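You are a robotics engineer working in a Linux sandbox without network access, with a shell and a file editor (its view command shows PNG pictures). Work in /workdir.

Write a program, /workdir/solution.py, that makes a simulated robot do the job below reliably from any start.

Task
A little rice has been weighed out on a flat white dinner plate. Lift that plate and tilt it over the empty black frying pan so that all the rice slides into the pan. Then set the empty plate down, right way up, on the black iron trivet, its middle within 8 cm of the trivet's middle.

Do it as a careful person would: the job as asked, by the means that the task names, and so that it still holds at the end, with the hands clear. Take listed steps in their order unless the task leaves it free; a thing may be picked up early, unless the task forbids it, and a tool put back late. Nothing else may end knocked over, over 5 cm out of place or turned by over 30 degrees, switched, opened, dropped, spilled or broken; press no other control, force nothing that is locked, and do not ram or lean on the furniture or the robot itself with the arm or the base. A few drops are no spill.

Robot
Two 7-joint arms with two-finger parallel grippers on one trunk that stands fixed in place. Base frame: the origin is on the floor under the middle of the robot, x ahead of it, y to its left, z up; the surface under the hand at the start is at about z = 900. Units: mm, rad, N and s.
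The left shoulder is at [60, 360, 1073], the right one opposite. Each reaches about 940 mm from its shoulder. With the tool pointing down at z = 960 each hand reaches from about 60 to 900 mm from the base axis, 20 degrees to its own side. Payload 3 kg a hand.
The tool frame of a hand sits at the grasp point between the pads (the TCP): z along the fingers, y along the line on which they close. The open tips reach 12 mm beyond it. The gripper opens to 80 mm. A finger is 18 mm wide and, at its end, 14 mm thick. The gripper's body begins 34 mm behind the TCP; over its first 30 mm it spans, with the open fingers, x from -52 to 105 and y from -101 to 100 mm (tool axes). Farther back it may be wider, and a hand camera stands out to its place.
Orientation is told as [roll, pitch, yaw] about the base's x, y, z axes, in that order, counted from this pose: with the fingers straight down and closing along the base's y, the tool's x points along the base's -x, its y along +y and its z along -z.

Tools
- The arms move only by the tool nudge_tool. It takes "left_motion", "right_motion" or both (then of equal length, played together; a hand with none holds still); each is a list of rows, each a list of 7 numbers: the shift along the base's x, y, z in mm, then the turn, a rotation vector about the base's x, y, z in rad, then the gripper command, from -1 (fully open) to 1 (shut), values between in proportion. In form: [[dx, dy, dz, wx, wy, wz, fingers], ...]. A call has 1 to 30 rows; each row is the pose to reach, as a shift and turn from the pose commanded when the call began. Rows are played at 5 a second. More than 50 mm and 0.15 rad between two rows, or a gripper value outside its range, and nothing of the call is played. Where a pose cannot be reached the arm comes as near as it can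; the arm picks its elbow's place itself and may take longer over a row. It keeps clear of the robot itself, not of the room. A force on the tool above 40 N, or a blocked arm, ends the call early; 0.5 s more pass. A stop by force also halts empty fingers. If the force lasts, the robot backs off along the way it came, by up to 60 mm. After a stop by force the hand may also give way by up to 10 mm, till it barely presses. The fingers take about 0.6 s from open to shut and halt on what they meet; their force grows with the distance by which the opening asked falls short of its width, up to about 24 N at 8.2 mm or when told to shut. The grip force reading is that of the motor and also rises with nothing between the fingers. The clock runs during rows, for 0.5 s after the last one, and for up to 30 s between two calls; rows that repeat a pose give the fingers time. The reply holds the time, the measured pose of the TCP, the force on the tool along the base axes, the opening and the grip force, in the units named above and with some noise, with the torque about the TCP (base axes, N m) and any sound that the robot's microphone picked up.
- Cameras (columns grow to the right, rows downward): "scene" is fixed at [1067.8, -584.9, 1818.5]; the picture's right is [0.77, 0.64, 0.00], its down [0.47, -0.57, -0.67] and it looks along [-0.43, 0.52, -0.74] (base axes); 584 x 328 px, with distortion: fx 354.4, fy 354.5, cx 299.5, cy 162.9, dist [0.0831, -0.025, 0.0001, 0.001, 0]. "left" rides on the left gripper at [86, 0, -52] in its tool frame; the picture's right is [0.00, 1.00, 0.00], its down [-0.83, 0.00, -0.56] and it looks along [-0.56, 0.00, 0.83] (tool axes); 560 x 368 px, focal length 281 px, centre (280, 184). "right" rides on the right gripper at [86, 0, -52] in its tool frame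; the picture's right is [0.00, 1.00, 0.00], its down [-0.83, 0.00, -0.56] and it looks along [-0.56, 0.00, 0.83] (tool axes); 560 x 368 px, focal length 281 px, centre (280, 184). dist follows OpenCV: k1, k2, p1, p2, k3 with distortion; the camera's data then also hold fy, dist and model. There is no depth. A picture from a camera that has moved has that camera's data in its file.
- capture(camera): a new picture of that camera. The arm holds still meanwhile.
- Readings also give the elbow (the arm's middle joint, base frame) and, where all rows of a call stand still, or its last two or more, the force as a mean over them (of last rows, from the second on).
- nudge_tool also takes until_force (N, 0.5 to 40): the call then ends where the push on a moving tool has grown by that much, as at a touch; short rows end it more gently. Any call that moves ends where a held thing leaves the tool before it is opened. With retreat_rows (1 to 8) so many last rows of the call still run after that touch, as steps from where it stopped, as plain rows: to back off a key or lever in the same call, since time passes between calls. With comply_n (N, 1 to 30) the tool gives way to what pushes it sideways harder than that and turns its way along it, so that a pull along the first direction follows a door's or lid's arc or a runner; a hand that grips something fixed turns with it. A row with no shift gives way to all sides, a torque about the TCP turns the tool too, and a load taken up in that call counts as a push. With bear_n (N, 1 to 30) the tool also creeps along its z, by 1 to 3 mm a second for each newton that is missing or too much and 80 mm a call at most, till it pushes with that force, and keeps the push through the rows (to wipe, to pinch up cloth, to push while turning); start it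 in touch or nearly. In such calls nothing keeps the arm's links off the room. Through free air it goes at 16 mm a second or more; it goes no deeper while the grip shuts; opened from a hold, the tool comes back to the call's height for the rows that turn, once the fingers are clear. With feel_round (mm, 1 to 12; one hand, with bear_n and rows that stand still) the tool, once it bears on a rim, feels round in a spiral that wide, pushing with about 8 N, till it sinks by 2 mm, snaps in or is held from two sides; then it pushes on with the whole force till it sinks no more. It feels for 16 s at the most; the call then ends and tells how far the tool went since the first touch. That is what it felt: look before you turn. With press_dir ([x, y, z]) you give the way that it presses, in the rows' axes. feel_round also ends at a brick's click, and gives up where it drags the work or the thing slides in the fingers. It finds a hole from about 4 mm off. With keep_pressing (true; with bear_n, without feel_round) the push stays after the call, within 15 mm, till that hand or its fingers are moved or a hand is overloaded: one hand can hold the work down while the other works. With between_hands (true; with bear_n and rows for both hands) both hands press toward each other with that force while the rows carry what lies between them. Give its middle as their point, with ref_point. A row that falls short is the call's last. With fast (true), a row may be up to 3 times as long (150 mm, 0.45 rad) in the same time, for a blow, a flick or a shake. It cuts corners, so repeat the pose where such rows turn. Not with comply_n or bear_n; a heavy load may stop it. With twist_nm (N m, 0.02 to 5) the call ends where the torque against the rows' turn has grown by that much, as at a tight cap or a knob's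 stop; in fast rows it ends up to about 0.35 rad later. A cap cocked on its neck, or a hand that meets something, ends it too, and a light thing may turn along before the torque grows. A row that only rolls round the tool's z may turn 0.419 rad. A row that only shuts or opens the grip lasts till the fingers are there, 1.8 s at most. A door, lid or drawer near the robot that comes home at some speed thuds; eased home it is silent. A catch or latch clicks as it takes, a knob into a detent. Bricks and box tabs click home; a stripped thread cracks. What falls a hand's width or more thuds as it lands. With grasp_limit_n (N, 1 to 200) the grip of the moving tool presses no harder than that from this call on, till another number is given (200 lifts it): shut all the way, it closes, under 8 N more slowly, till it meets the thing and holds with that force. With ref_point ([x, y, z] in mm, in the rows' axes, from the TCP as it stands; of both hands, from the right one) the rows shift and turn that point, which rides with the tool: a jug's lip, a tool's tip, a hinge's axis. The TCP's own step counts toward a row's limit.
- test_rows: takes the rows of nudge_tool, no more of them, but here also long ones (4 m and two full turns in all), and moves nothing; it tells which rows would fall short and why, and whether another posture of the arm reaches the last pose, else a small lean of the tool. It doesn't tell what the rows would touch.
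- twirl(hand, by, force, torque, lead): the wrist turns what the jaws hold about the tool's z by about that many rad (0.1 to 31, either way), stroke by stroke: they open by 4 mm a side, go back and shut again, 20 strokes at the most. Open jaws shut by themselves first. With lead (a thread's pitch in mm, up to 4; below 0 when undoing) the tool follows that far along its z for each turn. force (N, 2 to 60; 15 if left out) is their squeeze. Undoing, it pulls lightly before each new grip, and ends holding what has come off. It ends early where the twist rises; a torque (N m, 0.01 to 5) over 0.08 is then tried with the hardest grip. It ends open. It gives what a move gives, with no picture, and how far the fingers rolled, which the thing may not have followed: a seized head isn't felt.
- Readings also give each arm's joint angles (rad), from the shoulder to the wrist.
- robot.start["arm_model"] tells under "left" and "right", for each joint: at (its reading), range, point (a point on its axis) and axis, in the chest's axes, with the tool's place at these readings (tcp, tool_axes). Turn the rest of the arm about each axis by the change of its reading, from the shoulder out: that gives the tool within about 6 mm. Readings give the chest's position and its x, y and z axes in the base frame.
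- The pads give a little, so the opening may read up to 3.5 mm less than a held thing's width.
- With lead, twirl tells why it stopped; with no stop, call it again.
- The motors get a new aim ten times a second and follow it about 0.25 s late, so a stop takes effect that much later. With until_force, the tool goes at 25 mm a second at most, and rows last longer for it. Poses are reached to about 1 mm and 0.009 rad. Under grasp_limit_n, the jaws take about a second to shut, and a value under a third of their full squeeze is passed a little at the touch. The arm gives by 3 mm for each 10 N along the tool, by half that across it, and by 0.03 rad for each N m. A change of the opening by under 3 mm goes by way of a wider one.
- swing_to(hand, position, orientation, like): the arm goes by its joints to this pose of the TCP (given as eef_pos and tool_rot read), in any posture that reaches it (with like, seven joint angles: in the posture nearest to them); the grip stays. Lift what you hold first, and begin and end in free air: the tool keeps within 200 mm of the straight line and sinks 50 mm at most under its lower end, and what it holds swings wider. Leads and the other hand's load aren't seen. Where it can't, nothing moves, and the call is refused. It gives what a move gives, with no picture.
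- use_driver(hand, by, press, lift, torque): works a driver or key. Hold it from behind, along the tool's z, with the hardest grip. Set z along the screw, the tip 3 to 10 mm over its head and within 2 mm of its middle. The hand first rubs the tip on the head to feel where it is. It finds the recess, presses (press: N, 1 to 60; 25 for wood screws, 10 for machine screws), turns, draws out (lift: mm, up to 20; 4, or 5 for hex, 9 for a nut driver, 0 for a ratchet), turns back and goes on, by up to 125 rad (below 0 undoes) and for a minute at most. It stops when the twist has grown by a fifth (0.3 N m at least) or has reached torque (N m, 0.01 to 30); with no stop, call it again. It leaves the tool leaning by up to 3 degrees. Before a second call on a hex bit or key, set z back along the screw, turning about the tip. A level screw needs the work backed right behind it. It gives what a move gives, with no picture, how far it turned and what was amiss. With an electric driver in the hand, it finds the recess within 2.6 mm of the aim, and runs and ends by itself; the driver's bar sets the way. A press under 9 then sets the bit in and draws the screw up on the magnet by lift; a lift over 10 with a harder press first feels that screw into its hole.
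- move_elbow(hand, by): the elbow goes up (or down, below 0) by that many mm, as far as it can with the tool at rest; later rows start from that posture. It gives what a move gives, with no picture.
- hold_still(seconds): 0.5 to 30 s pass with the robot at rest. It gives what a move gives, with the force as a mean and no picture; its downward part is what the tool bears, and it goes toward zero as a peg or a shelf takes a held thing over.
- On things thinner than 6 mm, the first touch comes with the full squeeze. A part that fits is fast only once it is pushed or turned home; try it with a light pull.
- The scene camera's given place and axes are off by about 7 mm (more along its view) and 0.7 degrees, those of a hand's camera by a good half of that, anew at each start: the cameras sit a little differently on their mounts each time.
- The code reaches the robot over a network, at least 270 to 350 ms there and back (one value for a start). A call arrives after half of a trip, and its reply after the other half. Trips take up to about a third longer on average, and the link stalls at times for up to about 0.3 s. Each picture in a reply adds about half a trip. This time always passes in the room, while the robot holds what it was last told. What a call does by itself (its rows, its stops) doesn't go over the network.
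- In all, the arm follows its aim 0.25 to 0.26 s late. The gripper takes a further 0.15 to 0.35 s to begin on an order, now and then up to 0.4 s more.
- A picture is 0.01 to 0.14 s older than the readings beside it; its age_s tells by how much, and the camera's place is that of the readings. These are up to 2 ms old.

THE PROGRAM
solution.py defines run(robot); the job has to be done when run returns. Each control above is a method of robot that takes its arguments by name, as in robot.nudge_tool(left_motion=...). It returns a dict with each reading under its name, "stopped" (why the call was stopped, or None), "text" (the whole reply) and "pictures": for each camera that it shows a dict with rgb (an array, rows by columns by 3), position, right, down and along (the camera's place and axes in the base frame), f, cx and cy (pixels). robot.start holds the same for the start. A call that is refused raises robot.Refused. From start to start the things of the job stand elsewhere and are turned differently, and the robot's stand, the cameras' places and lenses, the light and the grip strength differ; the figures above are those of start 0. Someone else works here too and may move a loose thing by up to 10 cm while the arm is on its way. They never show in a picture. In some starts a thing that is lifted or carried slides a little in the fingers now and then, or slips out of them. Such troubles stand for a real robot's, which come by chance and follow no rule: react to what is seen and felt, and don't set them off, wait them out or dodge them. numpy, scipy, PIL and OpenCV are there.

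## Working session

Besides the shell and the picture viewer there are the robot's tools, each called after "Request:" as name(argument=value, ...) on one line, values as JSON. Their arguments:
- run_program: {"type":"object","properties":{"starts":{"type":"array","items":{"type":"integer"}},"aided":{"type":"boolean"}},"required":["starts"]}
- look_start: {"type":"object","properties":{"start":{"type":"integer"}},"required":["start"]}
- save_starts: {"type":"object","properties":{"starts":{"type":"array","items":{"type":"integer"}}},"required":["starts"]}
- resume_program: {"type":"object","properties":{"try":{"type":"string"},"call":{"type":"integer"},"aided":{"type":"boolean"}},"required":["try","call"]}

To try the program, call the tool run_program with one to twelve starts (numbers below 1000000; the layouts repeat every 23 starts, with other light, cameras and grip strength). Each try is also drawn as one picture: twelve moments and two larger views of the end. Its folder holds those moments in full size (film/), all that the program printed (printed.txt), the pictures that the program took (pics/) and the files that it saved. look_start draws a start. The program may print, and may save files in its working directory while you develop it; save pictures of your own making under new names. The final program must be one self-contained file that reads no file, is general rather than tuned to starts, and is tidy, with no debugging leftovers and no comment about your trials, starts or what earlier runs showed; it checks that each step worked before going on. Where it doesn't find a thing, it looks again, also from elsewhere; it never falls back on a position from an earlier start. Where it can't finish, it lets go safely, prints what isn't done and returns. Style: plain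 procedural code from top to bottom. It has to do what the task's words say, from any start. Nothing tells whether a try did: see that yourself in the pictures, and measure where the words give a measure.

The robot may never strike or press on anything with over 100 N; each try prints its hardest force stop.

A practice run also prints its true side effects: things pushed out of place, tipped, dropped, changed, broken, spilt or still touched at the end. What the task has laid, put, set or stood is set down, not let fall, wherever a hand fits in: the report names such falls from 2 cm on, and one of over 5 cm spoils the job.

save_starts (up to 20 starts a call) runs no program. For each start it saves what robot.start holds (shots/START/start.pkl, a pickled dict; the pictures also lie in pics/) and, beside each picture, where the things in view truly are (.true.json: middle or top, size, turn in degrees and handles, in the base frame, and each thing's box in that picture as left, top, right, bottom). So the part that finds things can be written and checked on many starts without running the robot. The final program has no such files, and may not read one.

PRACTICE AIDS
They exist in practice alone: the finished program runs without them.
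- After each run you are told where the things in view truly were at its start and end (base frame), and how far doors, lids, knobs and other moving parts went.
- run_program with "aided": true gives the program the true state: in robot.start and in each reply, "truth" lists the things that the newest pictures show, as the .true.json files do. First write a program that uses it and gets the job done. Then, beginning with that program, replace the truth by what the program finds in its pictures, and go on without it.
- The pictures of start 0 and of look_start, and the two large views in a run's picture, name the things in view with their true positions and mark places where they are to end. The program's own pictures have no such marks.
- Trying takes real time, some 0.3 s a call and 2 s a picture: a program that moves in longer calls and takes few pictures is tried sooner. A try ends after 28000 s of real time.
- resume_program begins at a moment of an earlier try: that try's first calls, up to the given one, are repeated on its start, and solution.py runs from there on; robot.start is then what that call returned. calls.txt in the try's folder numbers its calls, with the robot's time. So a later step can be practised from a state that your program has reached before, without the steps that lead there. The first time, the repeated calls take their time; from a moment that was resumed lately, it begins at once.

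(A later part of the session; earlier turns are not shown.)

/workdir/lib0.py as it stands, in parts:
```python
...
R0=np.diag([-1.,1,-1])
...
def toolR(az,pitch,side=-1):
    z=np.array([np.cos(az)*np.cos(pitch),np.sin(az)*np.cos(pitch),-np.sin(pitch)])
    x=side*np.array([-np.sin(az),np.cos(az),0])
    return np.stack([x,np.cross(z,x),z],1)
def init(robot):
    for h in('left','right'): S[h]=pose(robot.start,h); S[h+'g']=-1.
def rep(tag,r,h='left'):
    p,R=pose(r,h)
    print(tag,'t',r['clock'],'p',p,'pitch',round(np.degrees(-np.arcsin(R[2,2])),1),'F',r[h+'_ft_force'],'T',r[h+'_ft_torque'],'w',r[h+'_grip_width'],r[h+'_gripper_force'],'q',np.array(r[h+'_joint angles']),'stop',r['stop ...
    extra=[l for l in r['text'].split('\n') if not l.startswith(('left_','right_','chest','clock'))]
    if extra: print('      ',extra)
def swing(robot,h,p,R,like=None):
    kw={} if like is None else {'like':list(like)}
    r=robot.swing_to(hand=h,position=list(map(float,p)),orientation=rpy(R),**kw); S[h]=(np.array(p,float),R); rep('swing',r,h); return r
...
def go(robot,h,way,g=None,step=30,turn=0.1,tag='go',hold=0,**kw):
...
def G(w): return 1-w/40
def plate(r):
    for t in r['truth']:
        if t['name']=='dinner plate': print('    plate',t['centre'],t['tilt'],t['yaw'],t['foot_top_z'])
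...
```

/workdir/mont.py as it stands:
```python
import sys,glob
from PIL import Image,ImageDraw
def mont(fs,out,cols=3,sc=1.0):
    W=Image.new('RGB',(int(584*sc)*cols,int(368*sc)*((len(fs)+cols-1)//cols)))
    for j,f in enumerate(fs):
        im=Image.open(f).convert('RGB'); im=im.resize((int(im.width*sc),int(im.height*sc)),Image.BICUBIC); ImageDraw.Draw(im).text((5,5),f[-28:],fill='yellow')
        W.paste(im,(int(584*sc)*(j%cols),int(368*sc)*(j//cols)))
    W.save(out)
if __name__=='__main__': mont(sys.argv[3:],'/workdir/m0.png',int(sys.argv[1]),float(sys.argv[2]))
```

Request:
run_program(starts=[0], aided=true)

```text
start 0: the program ran to its end; ended at 43 s after 24 calls; force stops 0; side effects: dinner plate is still touched; picture: runs/005_start0/film.png
truly, at the start (base frame, mm): dinner plate middle [663.0, 115.0, 930.0], turned -135.0 degrees; frying pan middle [543.0, -246.0, 943.0], turned -45.0 degrees; trivet top [870.0, 347.0, 918.0], turned 92.0 degrees; kitchen scale middle [651.0, 127.0, 909.0], turned -135.0 degrees
truly, at the end (base frame, mm): dinner plate middle [665.0, 193.0, 1085.0], turned -124.0 degrees; frying pan middle [543.0, -246.0, 943.0], turned -45.0 degrees; trivet top [870.0, 347.0, 918.0], turned 92.0 degrees; kitchen scale tare button middle [551.0, 149.0, 919.0], slid to -0.0 (shut 0.0, open 2.0); kitchen scale middle [651.0, 127.0, 909.0], turned -135.0 degrees; chilli middle [785.0, -106.0, 939.0], turned 25.0 degrees; trivet middle [870.0, 347.0, 909.0], turned 92.0 degrees
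truly, parts that move: left crockery cupboard door turns from 0 (shut) to 108 (open) degrees: 0 at the start, 0 to 0 on the way, 0 at the end; kitchen scale tare button slides from 0 (shut) to 2 (open) mm: -0 at the start, -0 to -0 on the way, -0 at the end
9.1 229.2 940.8] pitch 11.9 F [0.2, -0.2, -0.7] T [-0.03, -0.01, -0.03] w 19.3 0.0 q [ 0.03  0.12  0.02  2.58  2.29  1.05 -1.24] stop None []
       ["left joints allow a turn about the tool's z of: [2.269, -3.316]"]
    plate [649.0, 148.0, 930.0] 0 -135.0 [918.0, 943.0]
go t 18.7 p [576.4 221.4 939.9] pitch 11.9 F [0.2, 0.4, 0.3] T [-0.02, 0.01, 0.02] w 19.3 0.0 q [ 0.04  0.14  0.03  2.55  2.3   1.04 -1.24] stop None []
       ["left joints allow a turn about the tool's z of: [2.443, -3.316]"]
    plate [649.0, 148.0, 930.0] 0 -135.0 [918.0, 943.0]
go t 21.2 p [576.2 221.3 939.2] pitch 12.2 F [-0.5, 0.5, 0.5] T [0.11, 0.04, -0.01] w 5.2 23.8 q [ 0.04  0.14  0.04  2.56  2.31  1.03 -1.24] stop None []
       ["left joints allow a turn about the tool's z of: [2.443, -3.316]"]
    plate [649.0, 147.0, 932.0] 1 -135.0 [917.0, 946.0]
go t 24.1 p [576.1 221.7 948.6] pitch 12.2 F [0.9, 0.5, -5.5] T [0.31, 0.27, 0.02] w 5.6 24.1 q [ 0.04  0.11  0.04  2.56  2.31  1.01 -1.22] stop None []
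       ["left joints allow a turn about the tool's z of: [2.443, -3.316]"]
    plate [649.0, 148.0, 936.0] 4 -135.0 [914.0, 958.0]
go t 26.7 p [576.7 221.5 958.3] pitch 12.3 F [0.5, -0.4, -5.2] T [0.37, 0.38, -0.01] w 6.4 23.8 q [ 0.05  0.08  0.04  2.56  2.3   0.99 -1.2 ] stop None []
       ["left joints allow a turn about the tool's z of: [2.443, -3.142]"]
    plate [649.0, 148.0, 940.0] 7 -135.0 [910.0, 969.0]
go t 29.7 p [577.6 221.4 977.8] pitch 12.0 F [0.3, 0.6, -5.6] T [0.37, 0.45, -0.01] w 7.6 24.6 q [ 0.05  0.04  0.04  2.56  2.27  0.97 -1.15] stop None []
       ["left joints allow a turn about the tool's z of: [2.443, -3.142]"]
    plate [648.0, 148.0, 948.0] 14 -136.0 [903.0, 992.0]
go t 33.9 p [ 576.5  221.8 1018.8] pitch 12.4 F [0.1, 0.1, -6.6] T [0.39, 0.43, 0.01] w 9.1 23.9 q [ 0.06 -0.07  0.05  2.57  2.23  0.89 -1.06] stop None []
       ["left joints allow a turn about the tool's z of: [2.443, -3.142]"]
    plate [647.0, 149.0, 969.0] 23 -136.0 [905.0, 1033.0]
go t 38.2 p [ 576.6  221.2 1138.6] pitch 5.8 F [-0.3, 0.0, -5.9] T [0.44, 0.46, 0.02] w 9.2 24.0 q [ 0.07 -0.3   0.05  2.55  2.16  0.84 -0.85] stop None []
       ["left joints allow a turn about the tool's z of: [2.793, -2.967]"]
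    plate [651.0, 145.0, 1100.0] 16 -136.0 [1050.0, 1150.0]
swing t 41.8 p [ 573.2   89.7 1144.4] pitch 6.1 F [-1.1, -24.2, -6.6] T [-1.26, 0.06, -0.01] w 79.9 0.2 q [-0.36  0.42  0.97  1.89  1.42  0.98 -0.48] stop None []
    plate [664.0, 193.0, 1085.0] 29 -125.0 [994.0, 1176.0]
```

```bash
cd /workdir; d=$(ls -d runs/* | tail -1); cat $d/printed.txt | grep -v allow; python3 mont.py 3 1 $(ls $d/pics/*.png | tail -n +4)
```

```text
swing t 3.7 p [ 521.8  256.9 1079.8] pitch 11.8 F [1.1, 0.6, -0.4] T [-0.03, 0.02, 0.01] w 80.2 0.0 q [ 0.03 -0.39  0.01  2.74  2.06  0.86 -0.87] stop None []
go t 5.8 p [548.9 228.3 951.8] pitch 11.8 F [-0.9, -0.4, -0.3] T [-0.01, 0.0, 0.01] w 16.0 0.0 q [ 0.04  0.04  0.03  2.65  2.29  1.04 -1.23] stop None []
go t 9.1 p [583.4 195.2 942.6] pitch 11.8 F [-0.5, -0.4, 0.3] T [0.01, 0.0, -0.01] w 16.0 0.1 q [ 0.08  0.15  0.07  2.52  2.37  1.   -1.25] stop None []
go t 11.0 p [583.2 195.3 941.8] pitch 11.9 F [-0.6, 1.0, -0.7] T [0.02, 0.04, 0.04] w 3.0 24.2 q [ 0.08  0.15  0.07  2.52  2.37  1.   -1.25] stop None []
go t 14.3 p [569.1 228.9 941.6] pitch 11.9 F [0.3, -1.1, 0.3] T [0.02, 0.12, -0.12] w 3.0 23.8 q [ 0.03  0.12  0.02  2.58  2.29  1.05 -1.24] stop None []
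    plate [649.0, 148.0, 931.0] 1 -135.0 [917.0, 946.0]
go t 16.3 p [569.1 229.2 940.8] pitch 11.9 F [0.2, -0.2, -0.7] T [-0.03, -0.01, -0.03] w 19.3 0.0 q [ 0.03  0.12  0.02  2.58  2.29  1.05 -1.24] stop None []
    plate [649.0, 148.0, 930.0] 0 -135.0 [918.0, 943.0]
go t 18.7 p [576.4 221.4 939.9] pitch 11.9 F [0.2, 0.4, 0.3] T [-0.02, 0.01, 0.02] w 19.3 0.0 q [ 0.04  0.14  0.03  2.55  2.3   1.04 -1.24] stop None []
    plate [649.0, 148.0, 930.0] 0 -135.0 [918.0, 943.0]
go t 21.2 p [576.2 221.3 939.2] pitch 12.2 F [-0.5, 0.5, 0.5] T [0.11, 0.04, -0.01] w 5.2 23.8 q [ 0.04  0.14  0.04  2.56  2.31  1.03 -1.24] stop None []
    plate [649.0, 147.0, 932.0] 1 -135.0 [917.0, 946.0]
go t 24.1 p [576.1 221.7 948.6] pitch 12.2 F [0.9, 0.5, -5.5] T [0.31, 0.27, 0.02] w 5.6 24.1 q [ 0.04  0.11  0.04  2.56  2.31  1.01 -1.22] stop None []
    plate [649.0, 148.0, 936.0] 4 -135.0 [914.0, 958.0]
go t 26.7 p [576.7 221.5 958.3] pitch 12.3 F [0.5, -0.4, -5.2] T [0.37, 0.38, -0.01] w 6.4 23.8 q [ 0.05  0.08  0.04  2.56  2.3   0.99 -1.2 ] stop None []
    plate [649.0, 148.0, 940.0] 7 -135.0 [910.0, 969.0]
go t 29.7 p [577.6 221.4 977.8] pitch 12.0 F [0.3, 0.6, -5.6] T [0.37, 0.45, -0.01] w 7.6 24.6 q [ 0.05  0.04  0.04  2.56  2.27  0.97 -1.15] stop None []
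    plate [648.0, 148.0, 948.0] 14 -136.0 [903.0, 992.0]
go t 33.9 p [ 576.5  221.8 1018.8] pitch 12.4 F [0.1, 0.1, -6.6] T [0.39, 0.43, 0.01] w 9.1 23.9 q [ 0.06 -0.07  0.05  2.57  2.23  0.89 -1.06] stop None []
    plate [647.0, 149.0, 969.0] 23 -136.0 [905.0, 1033.0]
go t 38.2 p [ 576.6  221.2 1138.6] pitch 5.8 F [-0.3, 0.0, -5.9] T [0.44, 0.46, 0.02] w 9.2 24.0 q [ 0.07 -0.3   0.05  2.55  2.16  0.84 -0.85] stop None []
    plate [651.0, 145.0, 1100.0] 16 -136.0 [1050.0, 1150.0]
swing t 41.8 p [ 573.2   89.7 1144.4] pitch 6.1 F [-1.1, -24.2, -6.6] T [-1.26, 0.06, -0.01] w 79.9 0.2 q [-0.36  0.42  0.97  1.89  1.42  0.98 -0.48] stop None []
    plate [664.0, 193.0, 1085.0] 29 -125.0 [994.0, 1176.0]
```

View /workdir/m0.png

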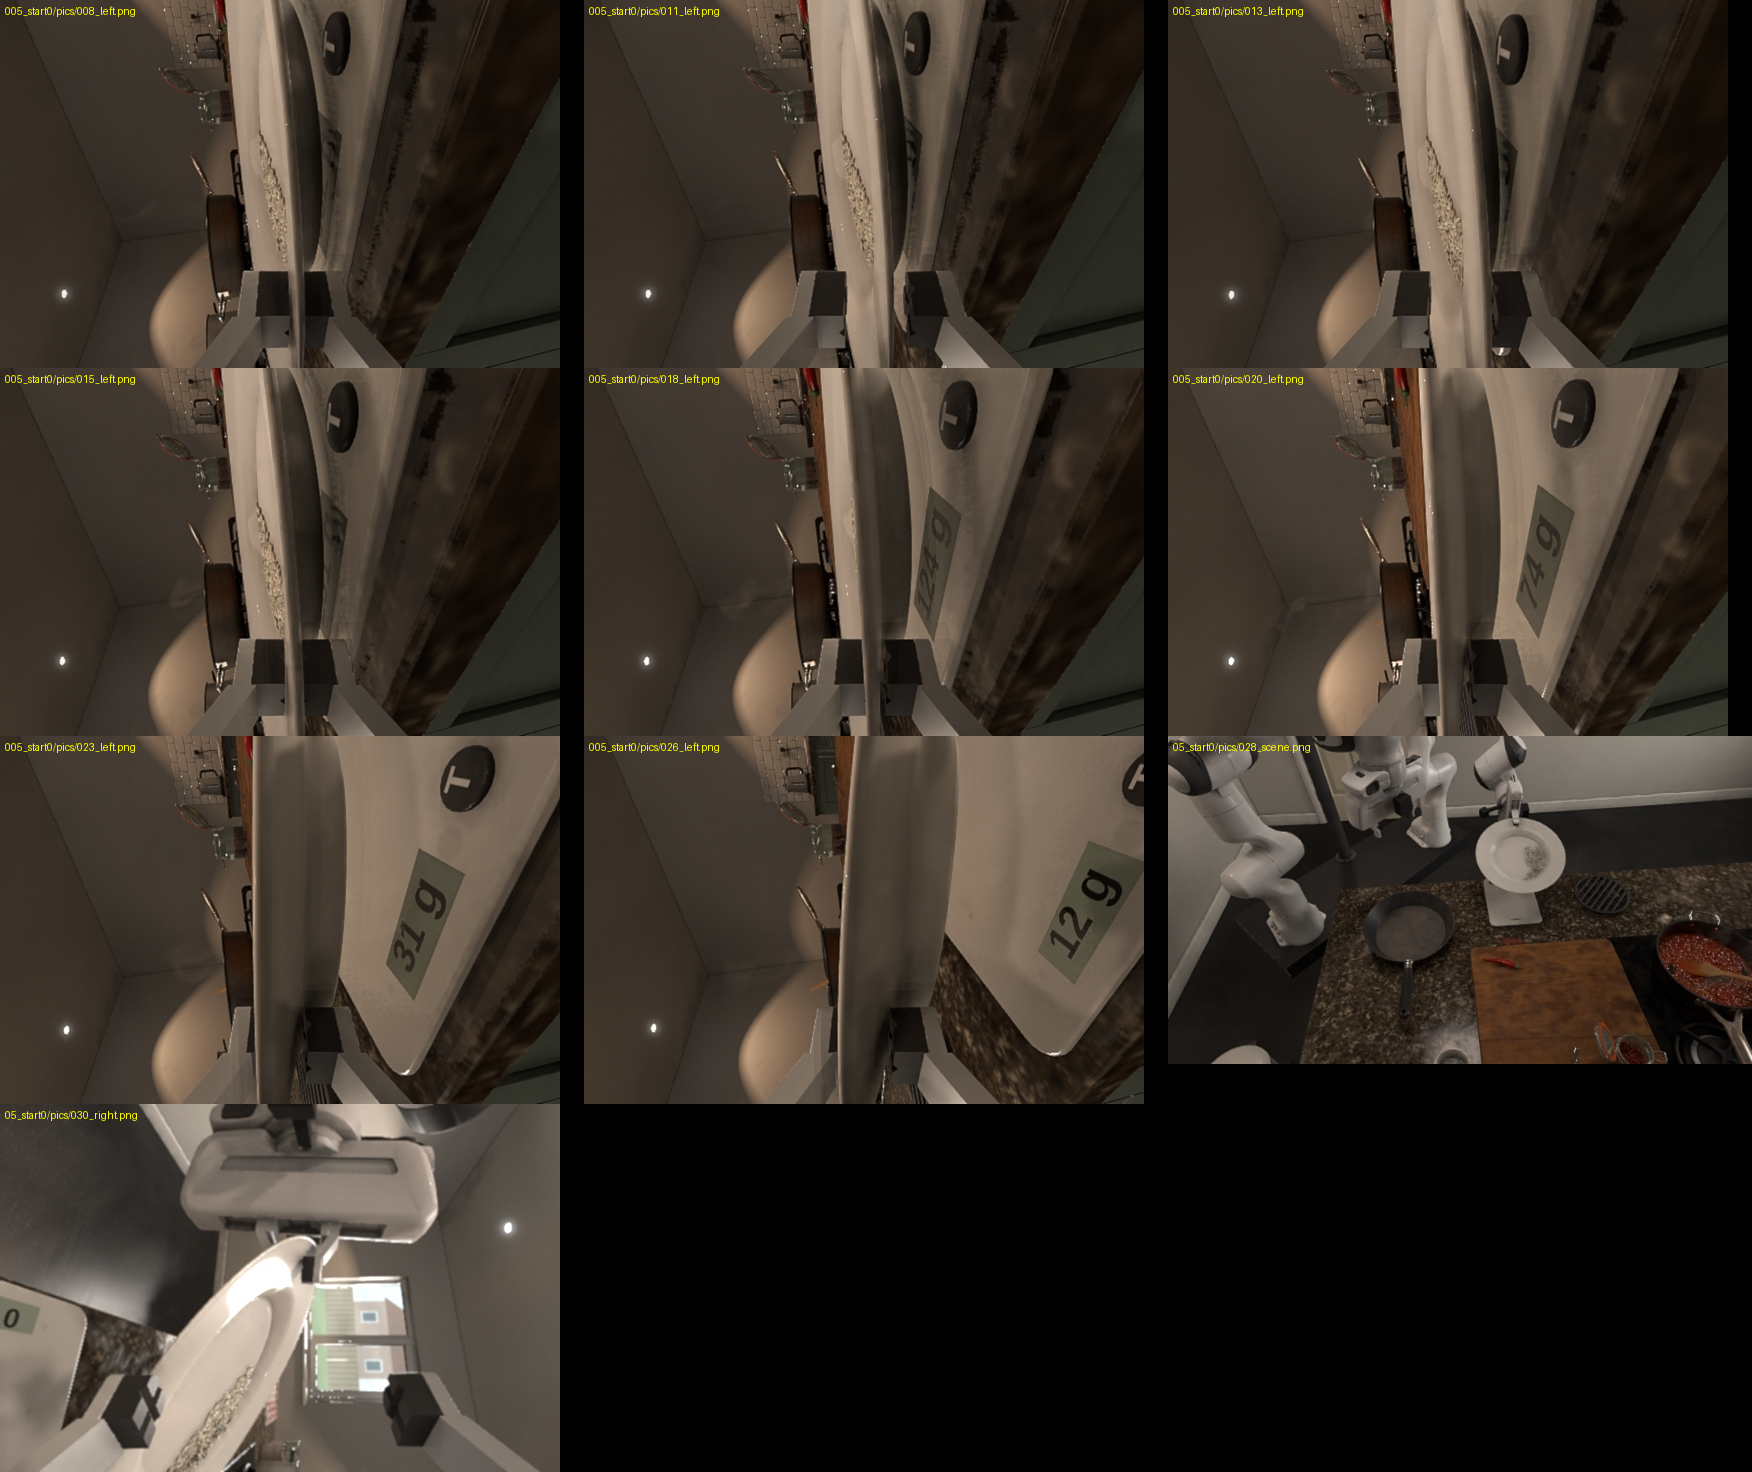

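```bash
cd /workdir; cat >> lib0.py <<'E'
def yawR(a): return Rot.from_rotvec(a*Z).as_matrix()@R0
def hv(a): return np.array([np.cos(a),np.sin(a),0])
def lip(az,tilt,r=112): 
    # far lip relative to TCP
    L=r+133
    return hv(az)*(L*np.cos(tilt)+6*np.sin(tilt))+Z*(-L*np.sin(tilt)+6*np.cos(tilt))
E
cat > e4.py <<'E'
def run(robot):
    init(robot)
    o=np.array([663,115,0.]); az=np.radians(-45); n=hv(az); u=np.cross(Z,n)
    pan=np.array([481,-184,0.]); ap=np.radians(-55)
    swing(robot,'right',pan+270*hv(ap)+1290*Z,yawR(ap+np.pi))
    R=toolR(az,0.21)
    swing(robot,'left',o-200*n+1080*Z,R,like=[0.08,0.18,0.07,2.51,2.38,1.,-1.27])
    g=o-111*n+942.1*Z
    go(robot,'left',[(g-50*R[:,2],R)],g=G(16))
    go(robot,'left',[(g,R)],step=5,until_force=4,hold=2)
    go(robot,'left',[(g,R)],g=1,hold=2)
    go(robot,'left',[(g+35*Z-5*n,toolR(az,.15)),(g+80*Z-20*n,toolR(az,0)),(g+150*Z-20*n,toolR(az,-0.1))],step=6,turn=.02,hold=2)
    plate(robot.capture(camera='scene'))
    L=pan-20*hv(ap)
    go(robot,'left',[(L+1060*Z-lip(ap,.1),toolR(ap,-.1))],step=15,turn=.03,hold=2)
    plate(robot.capture(camera='right'))
    for p,dr,h in [(10,20,1000),(25,18,960),(35,15,950),(45,12,945),(55,9,940),(62,6,940),(69,4,940),(76,2,940),(83,1,940),(90,0,940),(97,0,940)]:
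        t=np.radians(p-12+dr)
        go(robot,'left',[(L+h*Z-lip(ap,t),toolR(ap,np.radians(p)))],step=10,turn=.025,hold=4)
        plate(robot.capture(camera='right'))
    robot.capture(camera='scene');robot.capture(camera='left')
    for p,dr,h in [(70,0,960),(50,2,980),(30,8,1000),(10,15,1030),(-5,20,1060)]:
        t=np.radians(p-12+dr)
        go(robot,'left',[(L+h*Z-lip(ap,t),toolR(ap,np.radians(p)))],step=15,turn=.05,hold=3)
        plate(robot.capture(camera='right'))
E
cat lib0.py e4.py > solution.py
```

```text
(no output)
```

Request:
run_program(starts=[0], aided=true)

```text
start 0: the program ran to its end; ended at 85 s after 43 calls; force stops 0; side effects: none; picture: runs/006_start0/film.png
truly, at the start (base frame, mm): dinner plate middle [663.0, 115.0, 930.0], turned -135.0 degrees; frying pan middle [543.0, -246.0, 943.0], turned -45.0 degrees; trivet top [870.0, 347.0, 918.0], turned 92.0 degrees; kitchen scale middle [651.0, 127.0, 909.0], turned -135.0 degrees
truly, at the end (base frame, mm): dinner plate middle [462.0, -151.0, 938.0], turned -151.0 degrees; frying pan middle [544.0, -246.0, 943.0], turned -45.0 degrees; trivet top [870.0, 347.0, 918.0], turned 92.0 degrees; kitchen scale tare button middle [551.0, 149.0, 919.0], slid to -0.0 (shut 0.0, open 2.0); kitchen scale middle [651.0, 127.0, 909.0], turned -135.0 degrees; salt dish middle [863.0, -410.0, 923.0], turned -135.0 degrees
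truly, parts that move: left crockery cupboard door turns from 0 (shut) to 108 (open) degrees: 0 at the start, 0 to 0 on the way, 0 at the end; kitchen scale tare button slides from 0 (shut) to 2 (open) mm: -0 at the start, -0 to -0 on the way, -0 at the end
0.   0.68 1.84 0.01 1.18 1.51] stop None []
       ["left joints allow a turn about the tool's z of: [5.061, -0.524]"]
    plate [462.0, -151.0, 938.0] 5 -151.0 [915.0, 962.0]
go t 64.6 p [ 436.7 -121.9 1177.3] pitch 89.8 F [0.7, -1.0, -0.3] T [-0.03, 0.0, 0.0] w 0.0 19.1 q [ 0.28  0.2   0.7   1.59 -0.13  1.39  1.6 ] stop None []
       ["left joints allow a turn about the tool's z of: [5.76, -0.524]"]
    plate [462.0, -151.0, 938.0] 5 -151.0 [915.0, 962.0]
go t 67.8 p [ 453.7 -146.  1182.1] pitch 83.2 F [0.1, -0.2, -0.2] T [0.01, -0.01, -0.02] w 0.0 18.6 q [ 0.41  0.43  0.68  1.26 -0.26  1.65  1.67] stop None []
       ["left joints allow a turn about the tool's z of: [5.585, -0.349]"]
    plate [462.0, -151.0, 938.0] 5 -151.0 [915.0, 962.0]
go t 73.1 p [ 391.   -58.3 1164.7] pitch 70.1 F [0.1, 0.4, -0.3] T [0.0, -0.01, 0.02] w 0.0 18.9 q [ 0.21 -0.34  0.62  2.23  0.31  0.87  1.29] stop None []
       ["left joints allow a turn about the tool's z of: [5.236, -1.222]"]
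    plate [462.0, -151.0, 938.0] 5 -151.0 [915.0, 962.0]
go t 76.5 p [ 357.8  -10.9 1132.5] pitch 50.2 F [0.5, 0.7, 0.4] T [0.01, -0.01, -0.02] w 0.0 18.8 q [ 0.47 -0.56  0.46  2.66  0.72  0.37  0.97] stop None []
       ["left joints allow a turn about the tool's z of: [5.934, -1.396]"]
    plate [462.0, -151.0, 938.0] 5 -151.0 [915.0, 962.0]
go t 80.1 p [ 340.8   14.1 1100.5] pitch 30.0 F [0.0, -0.5, 0.1] T [-0.03, -0.03, -0.02] w 0.0 18.6 q [ 1.77 -0.6  -0.62  2.9   0.85 -0.55  0.64] stop None []
       ["left joints allow a turn about the tool's z of: [5.934, -1.396]"]
    plate [462.0, -151.0, 938.0] 5 -151.0 [915.0, 962.0]
go t 82.3 p [ 338.4   16.7 1095.7] pitch 26.1 F [0.6, 0.2, 0.4] T [-0.01, 0.0, -0.01] w 0.0 18.7 q [ 1.19 -0.43 -0.32  3.01  0.01 -0.57  1.42] stop None []
       ['left hand out of reach, approached as far as the arm can: row 3 (row 3: joint 4, 6 at its end (1 is at the shoulder); short by 6.0 mm and 0.087 rad)', "left joints allow a turn about the tool's z of: [5.236, -0.873]"]
    plate [462.0, -151.0, 938.0] 5 -151.0 [915.0, 962.0]
go t 84.1 p [ 339.5   17.3 1097.1] pitch 26.0 F [0.6, 0.4, 0.2] T [0.03, 0.02, 0.0] w 0.0 19.0 q [ 1.19 -0.44 -0.33  3.01 -0.   -0.57  1.42] stop None []
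       ['left hand out of reach, approached as far as the arm can: row 2 (row 2: joint 4, 6 at its end (1 is at the shoulder); short by 5.0 mm and 0.087 rad)', "left joints allow a turn about the tool's z of: [5.236, -0.873]"]
    plate [462.0, -151.0, 938.0] 5 -151.0 [915.0, 962.0]
```

```bash
cd /workdir; d=$(ls -d runs/* | tail -1); cat $d/printed.txt | grep -v allow; python3 mont.py 4 .8 $(ls $d/pics/*.png | tail -n +4)
```

```text
swing t 4.5 p [ 636.2 -405.  1290.1] pitch 89.8 F [-0.7, -0.4, 0.9] T [0.0, -0.05, 0.01] w 79.9 0.1 q [-0.25  0.11  0.19  1.36 -0.02  1.67 -2.25] stop None []
swing t 8.4 p [ 521.2  256.8 1079.5] pitch 11.9 F [-0.7, -0.5, -0.3] T [0.0, 0.01, 0.0] w 80.2 0.0 q [ 0.02 -0.39  0.01  2.74  2.06  0.86 -0.86] stop None []
go t 10.2 p [550.4 227.2 952.1] pitch 11.8 F [0.0, -0.4, -0.2] T [0.02, 0.04, 0.04] w 16.1 0.0 q [ 0.03  0.05  0.03  2.64  2.29  1.04 -1.23] stop None []
go t 13.5 p [584.9 193.9 942.2] pitch 11.9 F [0.8, 0.8, 1.0] T [0.02, -0.04, 0.04] w 15.9 0.1 q [ 0.07  0.16  0.07  2.52  2.37  0.99 -1.25] stop None []
go t 15.2 p [584.6 194.2 941.6] pitch 12.1 F [-0.7, 0.6, 0.3] T [0.03, 0.11, -0.04] w 2.8 24.5 q [ 0.07  0.16  0.07  2.52  2.37  0.99 -1.25] stop None []
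go t 21.6 p [ 570.3  207.9 1091.6] pitch -5.7 F [-0.5, 0.0, -6.2] T [0.5, 0.48, -0.02] w 10.0 24.0 q [ 0.04 -0.17  0.04  2.63  2.37  1.16 -1.11] stop None []
    plate [652.0, 125.0, 1066.0] 9 -135.0 [1033.0, 1099.0]
go t 27.4 p [ 346.    44.1 1078.4] pitch -5.8 F [0.6, -0.6, -5.2] T [0.58, 0.43, 0.02] w 11.9 23.9 q [ 1.61 -0.89 -1.06  2.96  2.85  0.81 -2.11] stop None []
    plate [411.0, -51.0, 1042.0] 13 -145.0 [999.0, 1086.0]
go t 30.2 p [ 346.7   44.2 1076.7] pitch -4.9 F [-0.5, -0.1, -6.5] T [0.6, 0.41, 0.01] w 11.9 24.1 q [ 1.54 -0.82 -0.96  2.96  2.86  0.81 -2.01] stop None []
    plate [412.0, -51.0, 1039.0] 14 -145.0 [994.0, 1084.0]
go t 32.5 p [ 350.2   44.3 1077. ] pitch -2.8 F [0.2, 0.1, -5.4] T [0.62, 0.39, 0.01] w 11.9 24.1 q [ 1.3  -0.66 -0.64  2.95  2.86  0.81 -1.75] stop None []
    plate [413.0, -50.0, 1036.0] 16 -146.0 [986.0, 1086.0]
go t 36.1 p [ 358.7   30.9 1093.6] pitch 7.3 F [0.1, -0.7, -4.8] T [0.3, 0.04, -0.16] w 7.0 23.7 q [ 0.61 -0.58  0.23  2.84  2.81  0.61 -1.19] stop None []
    plate [405.0, -53.0, 997.0] 43 -150.0 [895.0, 1098.0]
go t 39.8 p [ 370.6   15.3 1110.8] pitch 17.1 F [-1.4, -0.1, -5.0] T [0.25, 0.09, -0.14] w 6.4 24.5 q [ 0.66 -0.52  0.21  2.66  2.67  0.33 -1.05] stop None []
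    plate [408.0, -60.0, 1003.0] 50 -151.0 [889.0, 1116.0]
go t 43.4 p [ 383.8   -2.7 1127. ] pitch 27.1 F [-0.3, 0.4, -5.1] T [0.26, 0.19, -0.04] w 4.4 24.7 q [ 0.85 -0.41  0.1   2.49  2.39  0.06 -0.79] stop None []
    plate [413.0, -69.0, 1009.0] 56 -150.0 [883.0, 1135.0]
go t 46.4 p [ 390.   -13.  1138.3] pitch 33.5 F [0.5, -0.1, -0.7] T [-0.03, 0.01, -0.02] w 0.0 18.9 q [ 1.41 -0.38 -0.34  2.44  1.97 -0.18 -0.43] stop stopped in row 8 (left hand): the held thing left the tool; the commanded pose is now the measured one []
    plate [462.0, -151.0, 938.0] 5 -151.0 [915.0, 962.0]
go t 55.0 p [ 397.9  -66.3 1150.5] pitch 69.1 F [0.5, 0.2, 0.0] T [0.01, 0.01, 0.0] w 0.0 18.6 q [ 0.26 -0.29  0.6   2.24  0.28  0.8   1.31] stop None []
    plate [462.0, -151.0, 938.0] 5 -151.0 [915.0, 962.0]
go t 58.1 p [ 408.8  -81.5 1159.7] pitch 76.0 F [0.2, -0.1, 0.3] T [0.01, 0.04, 0.01] w 0.0 19.6 q [ 0.22 -0.17  0.64  2.06  0.15  0.97  1.41] stop None []
    plate [462.0, -151.0, 938.0] 5 -151.0 [915.0, 962.0]
go t 61.4 p [ 422.9 -101.6 1170.5] pitch 83.0 F [-0.2, -0.5, -0.1] T [0.01, -0.02, -0.02] w 0.0 18.4 q [0.22 0.   0.68 1.84 0.01 1.18 1.51] stop None []
    plate [462.0, -151.0, 938.0] 5 -151.0 [915.0, 962.0]
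go t 64.6 p [ 436.7 -121.9 1177.3] pitch 89.8 F [0.7, -1.0, -0.3] T [-0.03, 0.0, 0.0] w 0.0 19.1 q [ 0.28  0.2   0.7   1.59 -0.13  1.39  1.6 ] stop None []
    plate [462.0, -151.0, 938.0] 5 -151.0 [915.0, 962.0]
go t 67.8 p [ 453.7 -146.  1182.1] pitch 83.2 F [0.1, -0.2, -0.2] T [0.01, -0.01, -0.02] w 0.0 18.6 q [ 0.41  0.43  0.68  1.26 -0.26  1.65  1.67] stop None []
    plate [462.0, -151.0, 938.0] 5 -151.0 [915.0, 962.0]
go t 73.1 p [ 391.   -58.3 1164.7] pitch 70.1 F [0.1, 0.4, -0.3] T [0.0, -0.01, 0.02] w 0.0 18.9 q [ 0.21 -0.34  0.62  2.23  0.31  0.87  1.29] stop None []
    plate [462.0, -151.0, 938.0] 5 -151.0 [915.0, 962.0]
go t 76.5 p [ 357.8  -10.9 1132.5] pitch 50.2 F [0.5, 0.7, 0.4] T [0.01, -0.01, -0.02] w 0.0 18.8 q [ 0.47 -0.56  0.46  2.66  0.72  0.37  0.97] stop None []
    plate [462.0, -151.0, 938.0] 5 -151.0 [915.0, 962.0]
go t 80.1 p [ 340.8   14.1 1100.5] pitch 30.0 F [0.0, -0.5, 0.1] T [-0.03, -0.03, -0.02] w 0.0 18.6 q [ 1.77 -0.6  -0.62  2.9   0.85 -0.55  0.64] stop None []
    plate [462.0, -151.0, 938.0] 5 -151.0 [915.0, 962.0]
go t 82.3 p [ 338.4   16.7 1095.7] pitch 26.1 F [0.6, 0.2, 0.4] T [-0.01, 0.0, -0.01] w 0.0 18.7 q [ 1.19 -0.43 -0.32  3.01  0.01 -0.57  1.42] stop None []
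    plate [462.0, -151.0, 938.0] 5 -151.0 [915.0, 962.0]
go t 84.1 p [ 339.5   17.3 1097.1] pitch 26.0 F [0.6, 0.4, 0.2] T [0.03, 0.02, 0.0] w 0.0 19.0 q [ 1.19 -0.44 -0.33  3.01 -0.   -0.57  1.42] stop None []
    plate [462.0, -151.0, 938.0] 5 -151.0 [915.0, 962.0]
```

View /workdir/m0.png

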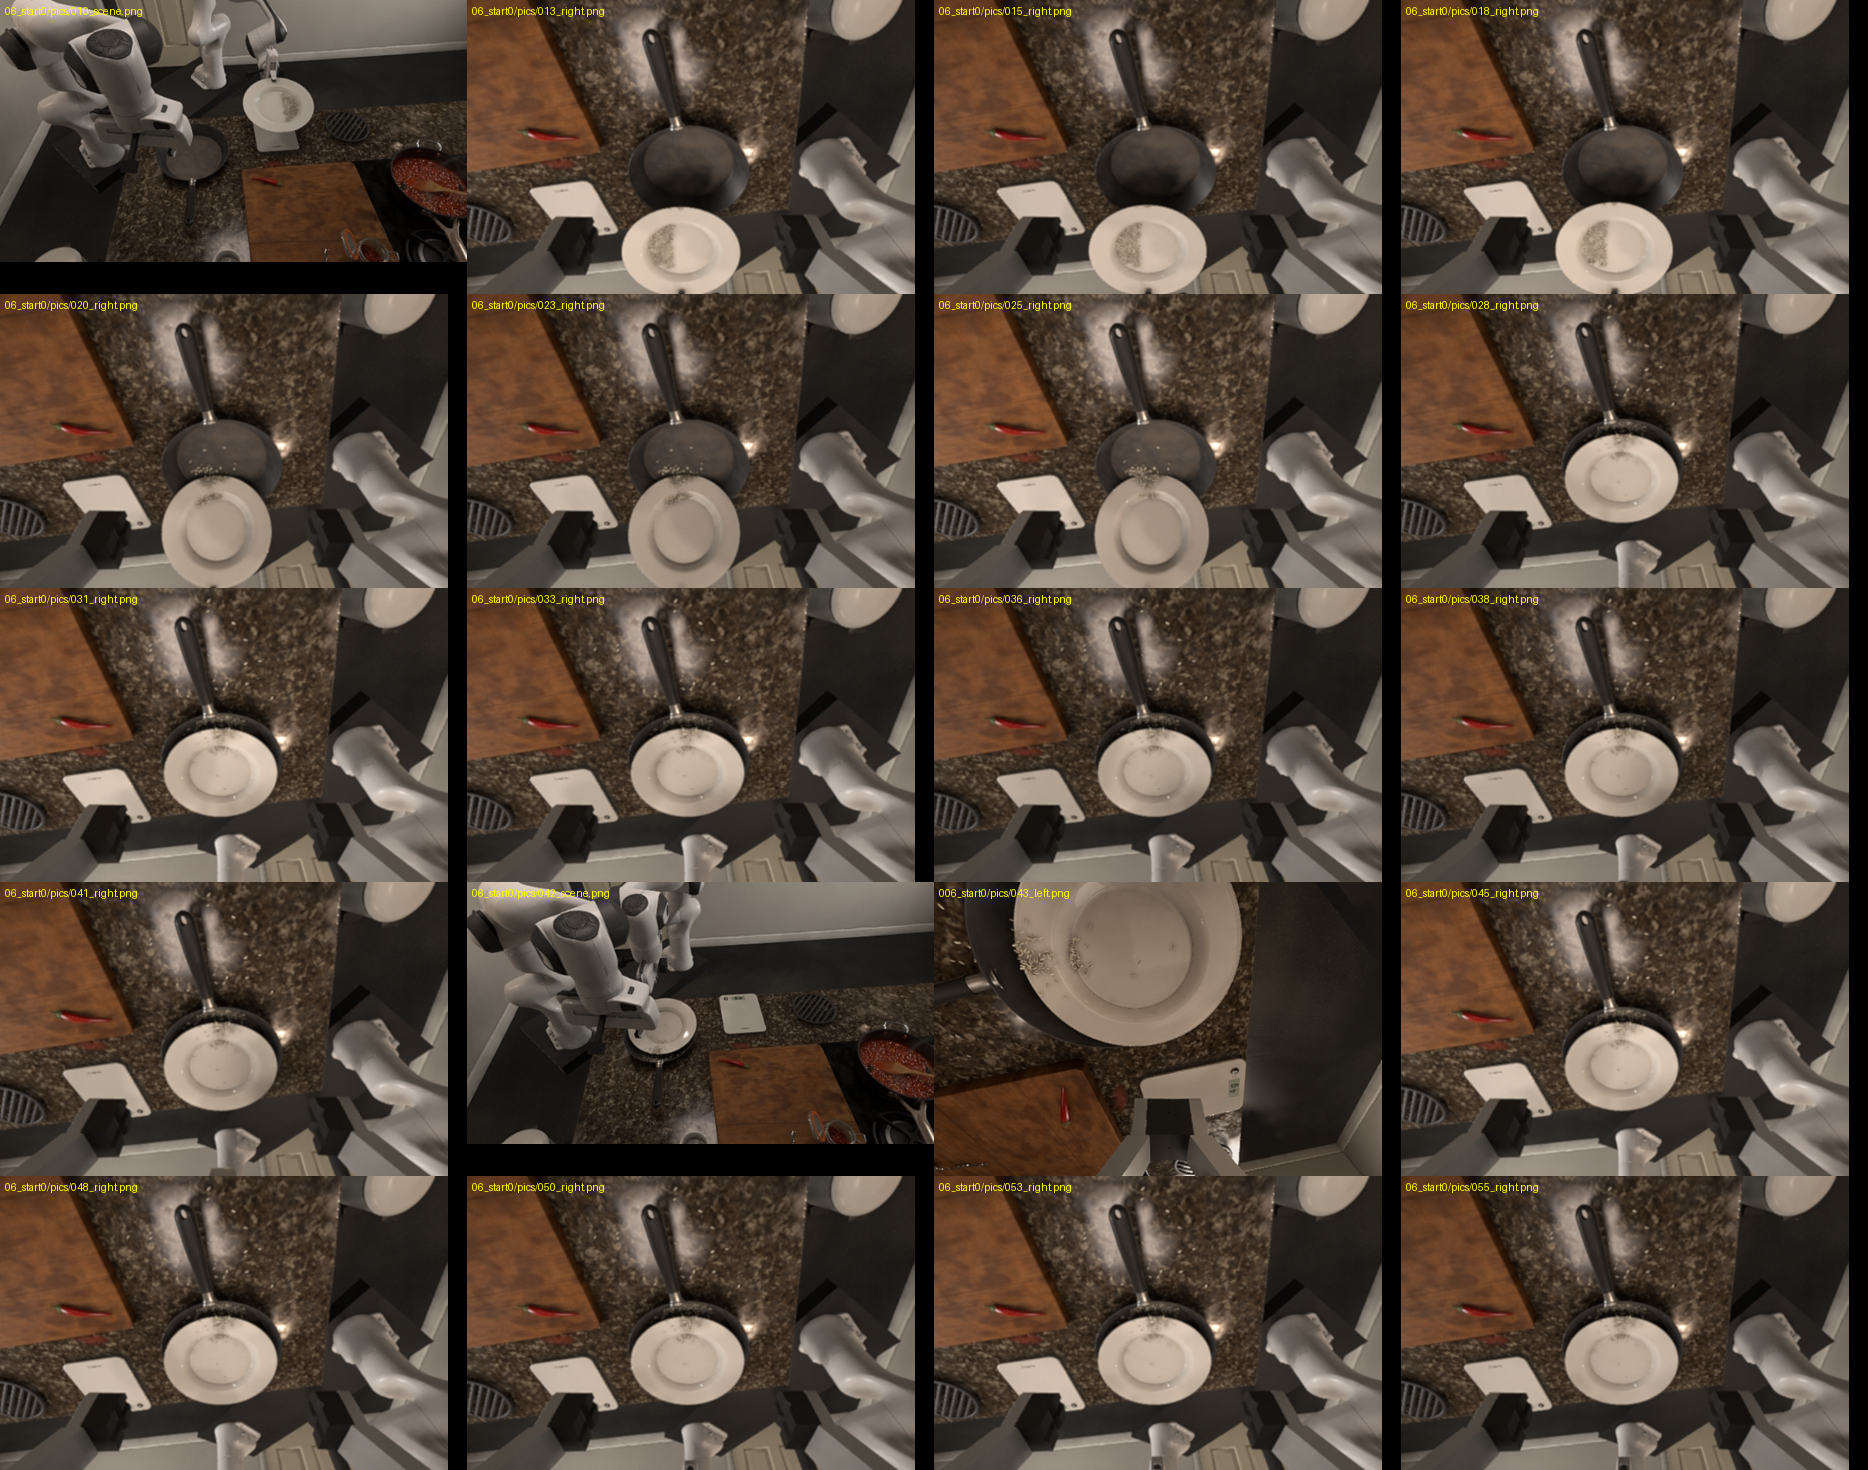

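```bash
cd /workdir; sed -i "s/if not l.startswith(('left_','right_','chest','clock'))/if not l.startswith(('left_','right_','chest','clock')) and 'allow a turn' not in l/" lib0.py; head -40 runs/006_start0/printed.txt | cut -c1-330; python3 -c "
from PIL import Image
Image.open('runs/005_start0/pics/030_right.png').crop((220,90,380,210)).resize((1280,960),Image.BICUBIC).save('m1.png')"
```

```text
swing t 4.5 p [ 636.2 -405.  1290.1] pitch 89.8 F [-0.7, -0.4, 0.9] T [0.0, -0.05, 0.01] w 79.9 0.1 q [-0.25  0.11  0.19  1.36 -0.02  1.67 -2.25] stop None []
swing t 8.4 p [ 521.2  256.8 1079.5] pitch 11.9 F [-0.7, -0.5, -0.3] T [0.0, 0.01, 0.0] w 80.2 0.0 q [ 0.02 -0.39  0.01  2.74  2.06  0.86 -0.86] stop None []
go t 10.2 p [550.4 227.2 952.1] pitch 11.8 F [0.0, -0.4, -0.2] T [0.02, 0.04, 0.04] w 16.1 0.0 q [ 0.03  0.05  0.03  2.64  2.29  1.04 -1.23] stop None []
       ["left joints allow a turn about the tool's z of: [2.269, -3.142]"]
go t 13.5 p [584.9 193.9 942.2] pitch 11.9 F [0.8, 0.8, 1.0] T [0.02, -0.04, 0.04] w 15.9 0.1 q [ 0.07  0.16  0.07  2.52  2.37  0.99 -1.25] stop None []
       ["left joints allow a turn about the tool's z of: [2.443, -3.316]"]
go t 15.2 p [584.6 194.2 941.6] pitch 12.1 F [-0.7, 0.6, 0.3] T [0.03, 0.11, -0.04] w 2.8 24.5 q [ 0.07  0.16  0.07  2.52  2.37  0.99 -1.25] stop None []
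       ["left joints allow a turn about the tool's z of: [2.443, -3.316]"]
go t 21.6 p [ 570.3  207.9 1091.6] pitch -5.7 F [-0.5, 0.0, -6.2] T [0.5, 0.48, -0.02] w 10.0 24.0 q [ 0.04 -0.17  0.04  2.63  2.37  1.16 -1.11] stop None []
       ["left joints allow a turn about the tool's z of: [2.443, -3.142]"]
    plate [652.0, 125.0, 1066.0] 9 -135.0 [1033.0, 1099.0]
go t 27.4 p [ 346.    44.1 1078.4] pitch -5.8 F [0.6, -0.6, -5.2] T [0.58, 0.43, 0.02] w 11.9 23.9 q [ 1.61 -0.89 -1.06  2.96  2.85  0.81 -2.11] stop None []
       ['left hand out of reach, approached as far as the arm can: row 19 (row 19: joint 5 at its end (1 is at the shoulder); short by 4.0 mm and 0.0 rad)', "left joints allow a turn about the tool's z of: [1.745, -4.189]"]
    plate [411.0, -51.0, 1042.0] 13 -145.0 [999.0, 1086.0]
go t 30.2 p [ 346.7   44.2 1076.7] pitch -4.9 F [-0.5, -0.1, -6.5] T [0.6, 0.41, 0.01] w 11.9 24.1 q [ 1.54 -0.82 -0.96  2.96  2.86  0.81 -2.01] stop None []
       ['left hand out of reach, approached as far as the arm can: row 3 (row 3: joint 5 at its end (1 is at the shoulder); short by 3.0 mm and 0.052 rad)', "left joints allow a turn about the tool's z of: [1.92, -4.014]"]
    plate [412.0, -51.0, 1039.0] 14 -145.0 [994.0, 1084.0]
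go t 32.5 p [ 350.2   44.3 1077. ] pitch -2.8 F [0.2, 0.1, -5.4] T [0.62, 0.39, 0.01] w 11.9 24.1 q [ 1.3  -0.66 -0.64  2.95  2.86  0.81 -1.75] stop None []
       ['left hand out of reach, approached as far as the arm can: row 3 (row 3: joint 5 at its end (1 is at the shoulder); short by 5.0 mm and 0.035 rad)', "left joints allow a turn about the tool's z of: [2.269, -3.84]"]
    plate [413.0, -50.0, 1036.0] 16 -146.0 [986.0, 1086.0]
go t 36.1 p [ 358.7   30.9 1093.6] pitch 7.3 F [0.1, -0.7, -4.8] T [0.3, 0.04, -0.16] w 7.0 23.7 q [ 0.61 -0.58  0.23  2.84  2.81  0.61 -1.19] stop None []
       ["left joints allow a turn about the tool's z of: [3.84, -3.491]"]
    plate [405.0, -53.0, 997.0] 43 -150.0 [895.0, 1098.0]
go t 39.8 p [ 370.6   15.3 1110.8] pitch 17.1 F [-1.4, -0.1, -5.0] T [0.25, 0.09, -0.14] w 6.4 24.5 q [ 0.66 -0.52  0.21  2.66  2.67  0.33 -1.05] stop None []
       ["left joints allow a turn about the tool's z of: [3.84, -3.491]"]
    plate [408.0, -60.0, 1003.0] 50 -151.0 [889.0, 1116.0]
go t 43.4 p [ 383.8   -2.7 1127. ] pitch 27.1 F [-0.3, 0.4, -5.1] T [0.26, 0.19, -0.04] w 4.4 24.7 q [ 0.85 -0.41  0.1   2.49  2.39  0.06 -0.79] stop None []
       ["left joints allow a turn about the tool's z of: [4.014, -3.491]"]
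    plate [413.0, -69.0, 1009.0] 56 -150.0 [883.0, 1135.0]
go t 46.4 p [ 390.   -13.  1138.3] pitch 33.5 F [0.5, -0.1, -0.7] T [-0.03, 0.01, -0.02] w 0.0 18.9 q [ 1.41 -0.38 -0.34  2.44  1.97 -0.18 -0.43] stop stopped in row 8 (left hand): the held thing left the tool; the commanded pose is now the measured one []
       ["left joints allow a turn about the tool's z of: [3.665, -3.491]", 'stopped in row 8 (left hand): the held thing left the tool; the commanded pose is now the measured one']
    plate [462.0, -151.0, 938.0] 5 -151.0 [915.0, 962.0]
go t 55.0 p [ 397.9  -66.3 1150.5] pitch 69.1 F [0.5, 0.2, 0.0] T [0.01, 0.01, 0.0] w 0.0 18.6 q [ 0.26 -0.29  0.6   2.24  0.28  0.8   1.31] stop None []
       ["left joints allow a turn about the tool's z of: [5.061, -1.222]"]
    plate [462.0, -151.0, 938.0] 5 -151.0 [915.0, 962.0]
go t 58.1 p [ 408.8  -81.5 1159.7] pitch 76.0 F [0.2, -0.1, 0.3] T [0.01, 0.04, 0.01] w 0.0 19.6 q [ 0.22 -0.17  0.64  2.06  0.15  0.97  1.41] stop None []
       ["left joints allow a turn about the tool's z of: [5.061, -0.698]"]
    plate [462.0, -151.0, 938.0] 5 -151.0 [915.0, 962.0]
go t 61.4 p [ 422.9 -101.6 1170.5] pitch 83.0 F [-0.2, -0.5, -0.1] T [0.01, -0.02, -0.02] w 0.0 18.4 q [0.22 0.   0.68 1.84 0.01 1.18 1.51] stop None []
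       ["left joints allow a turn about the tool's z of: [5.061, -0.524]"]
```

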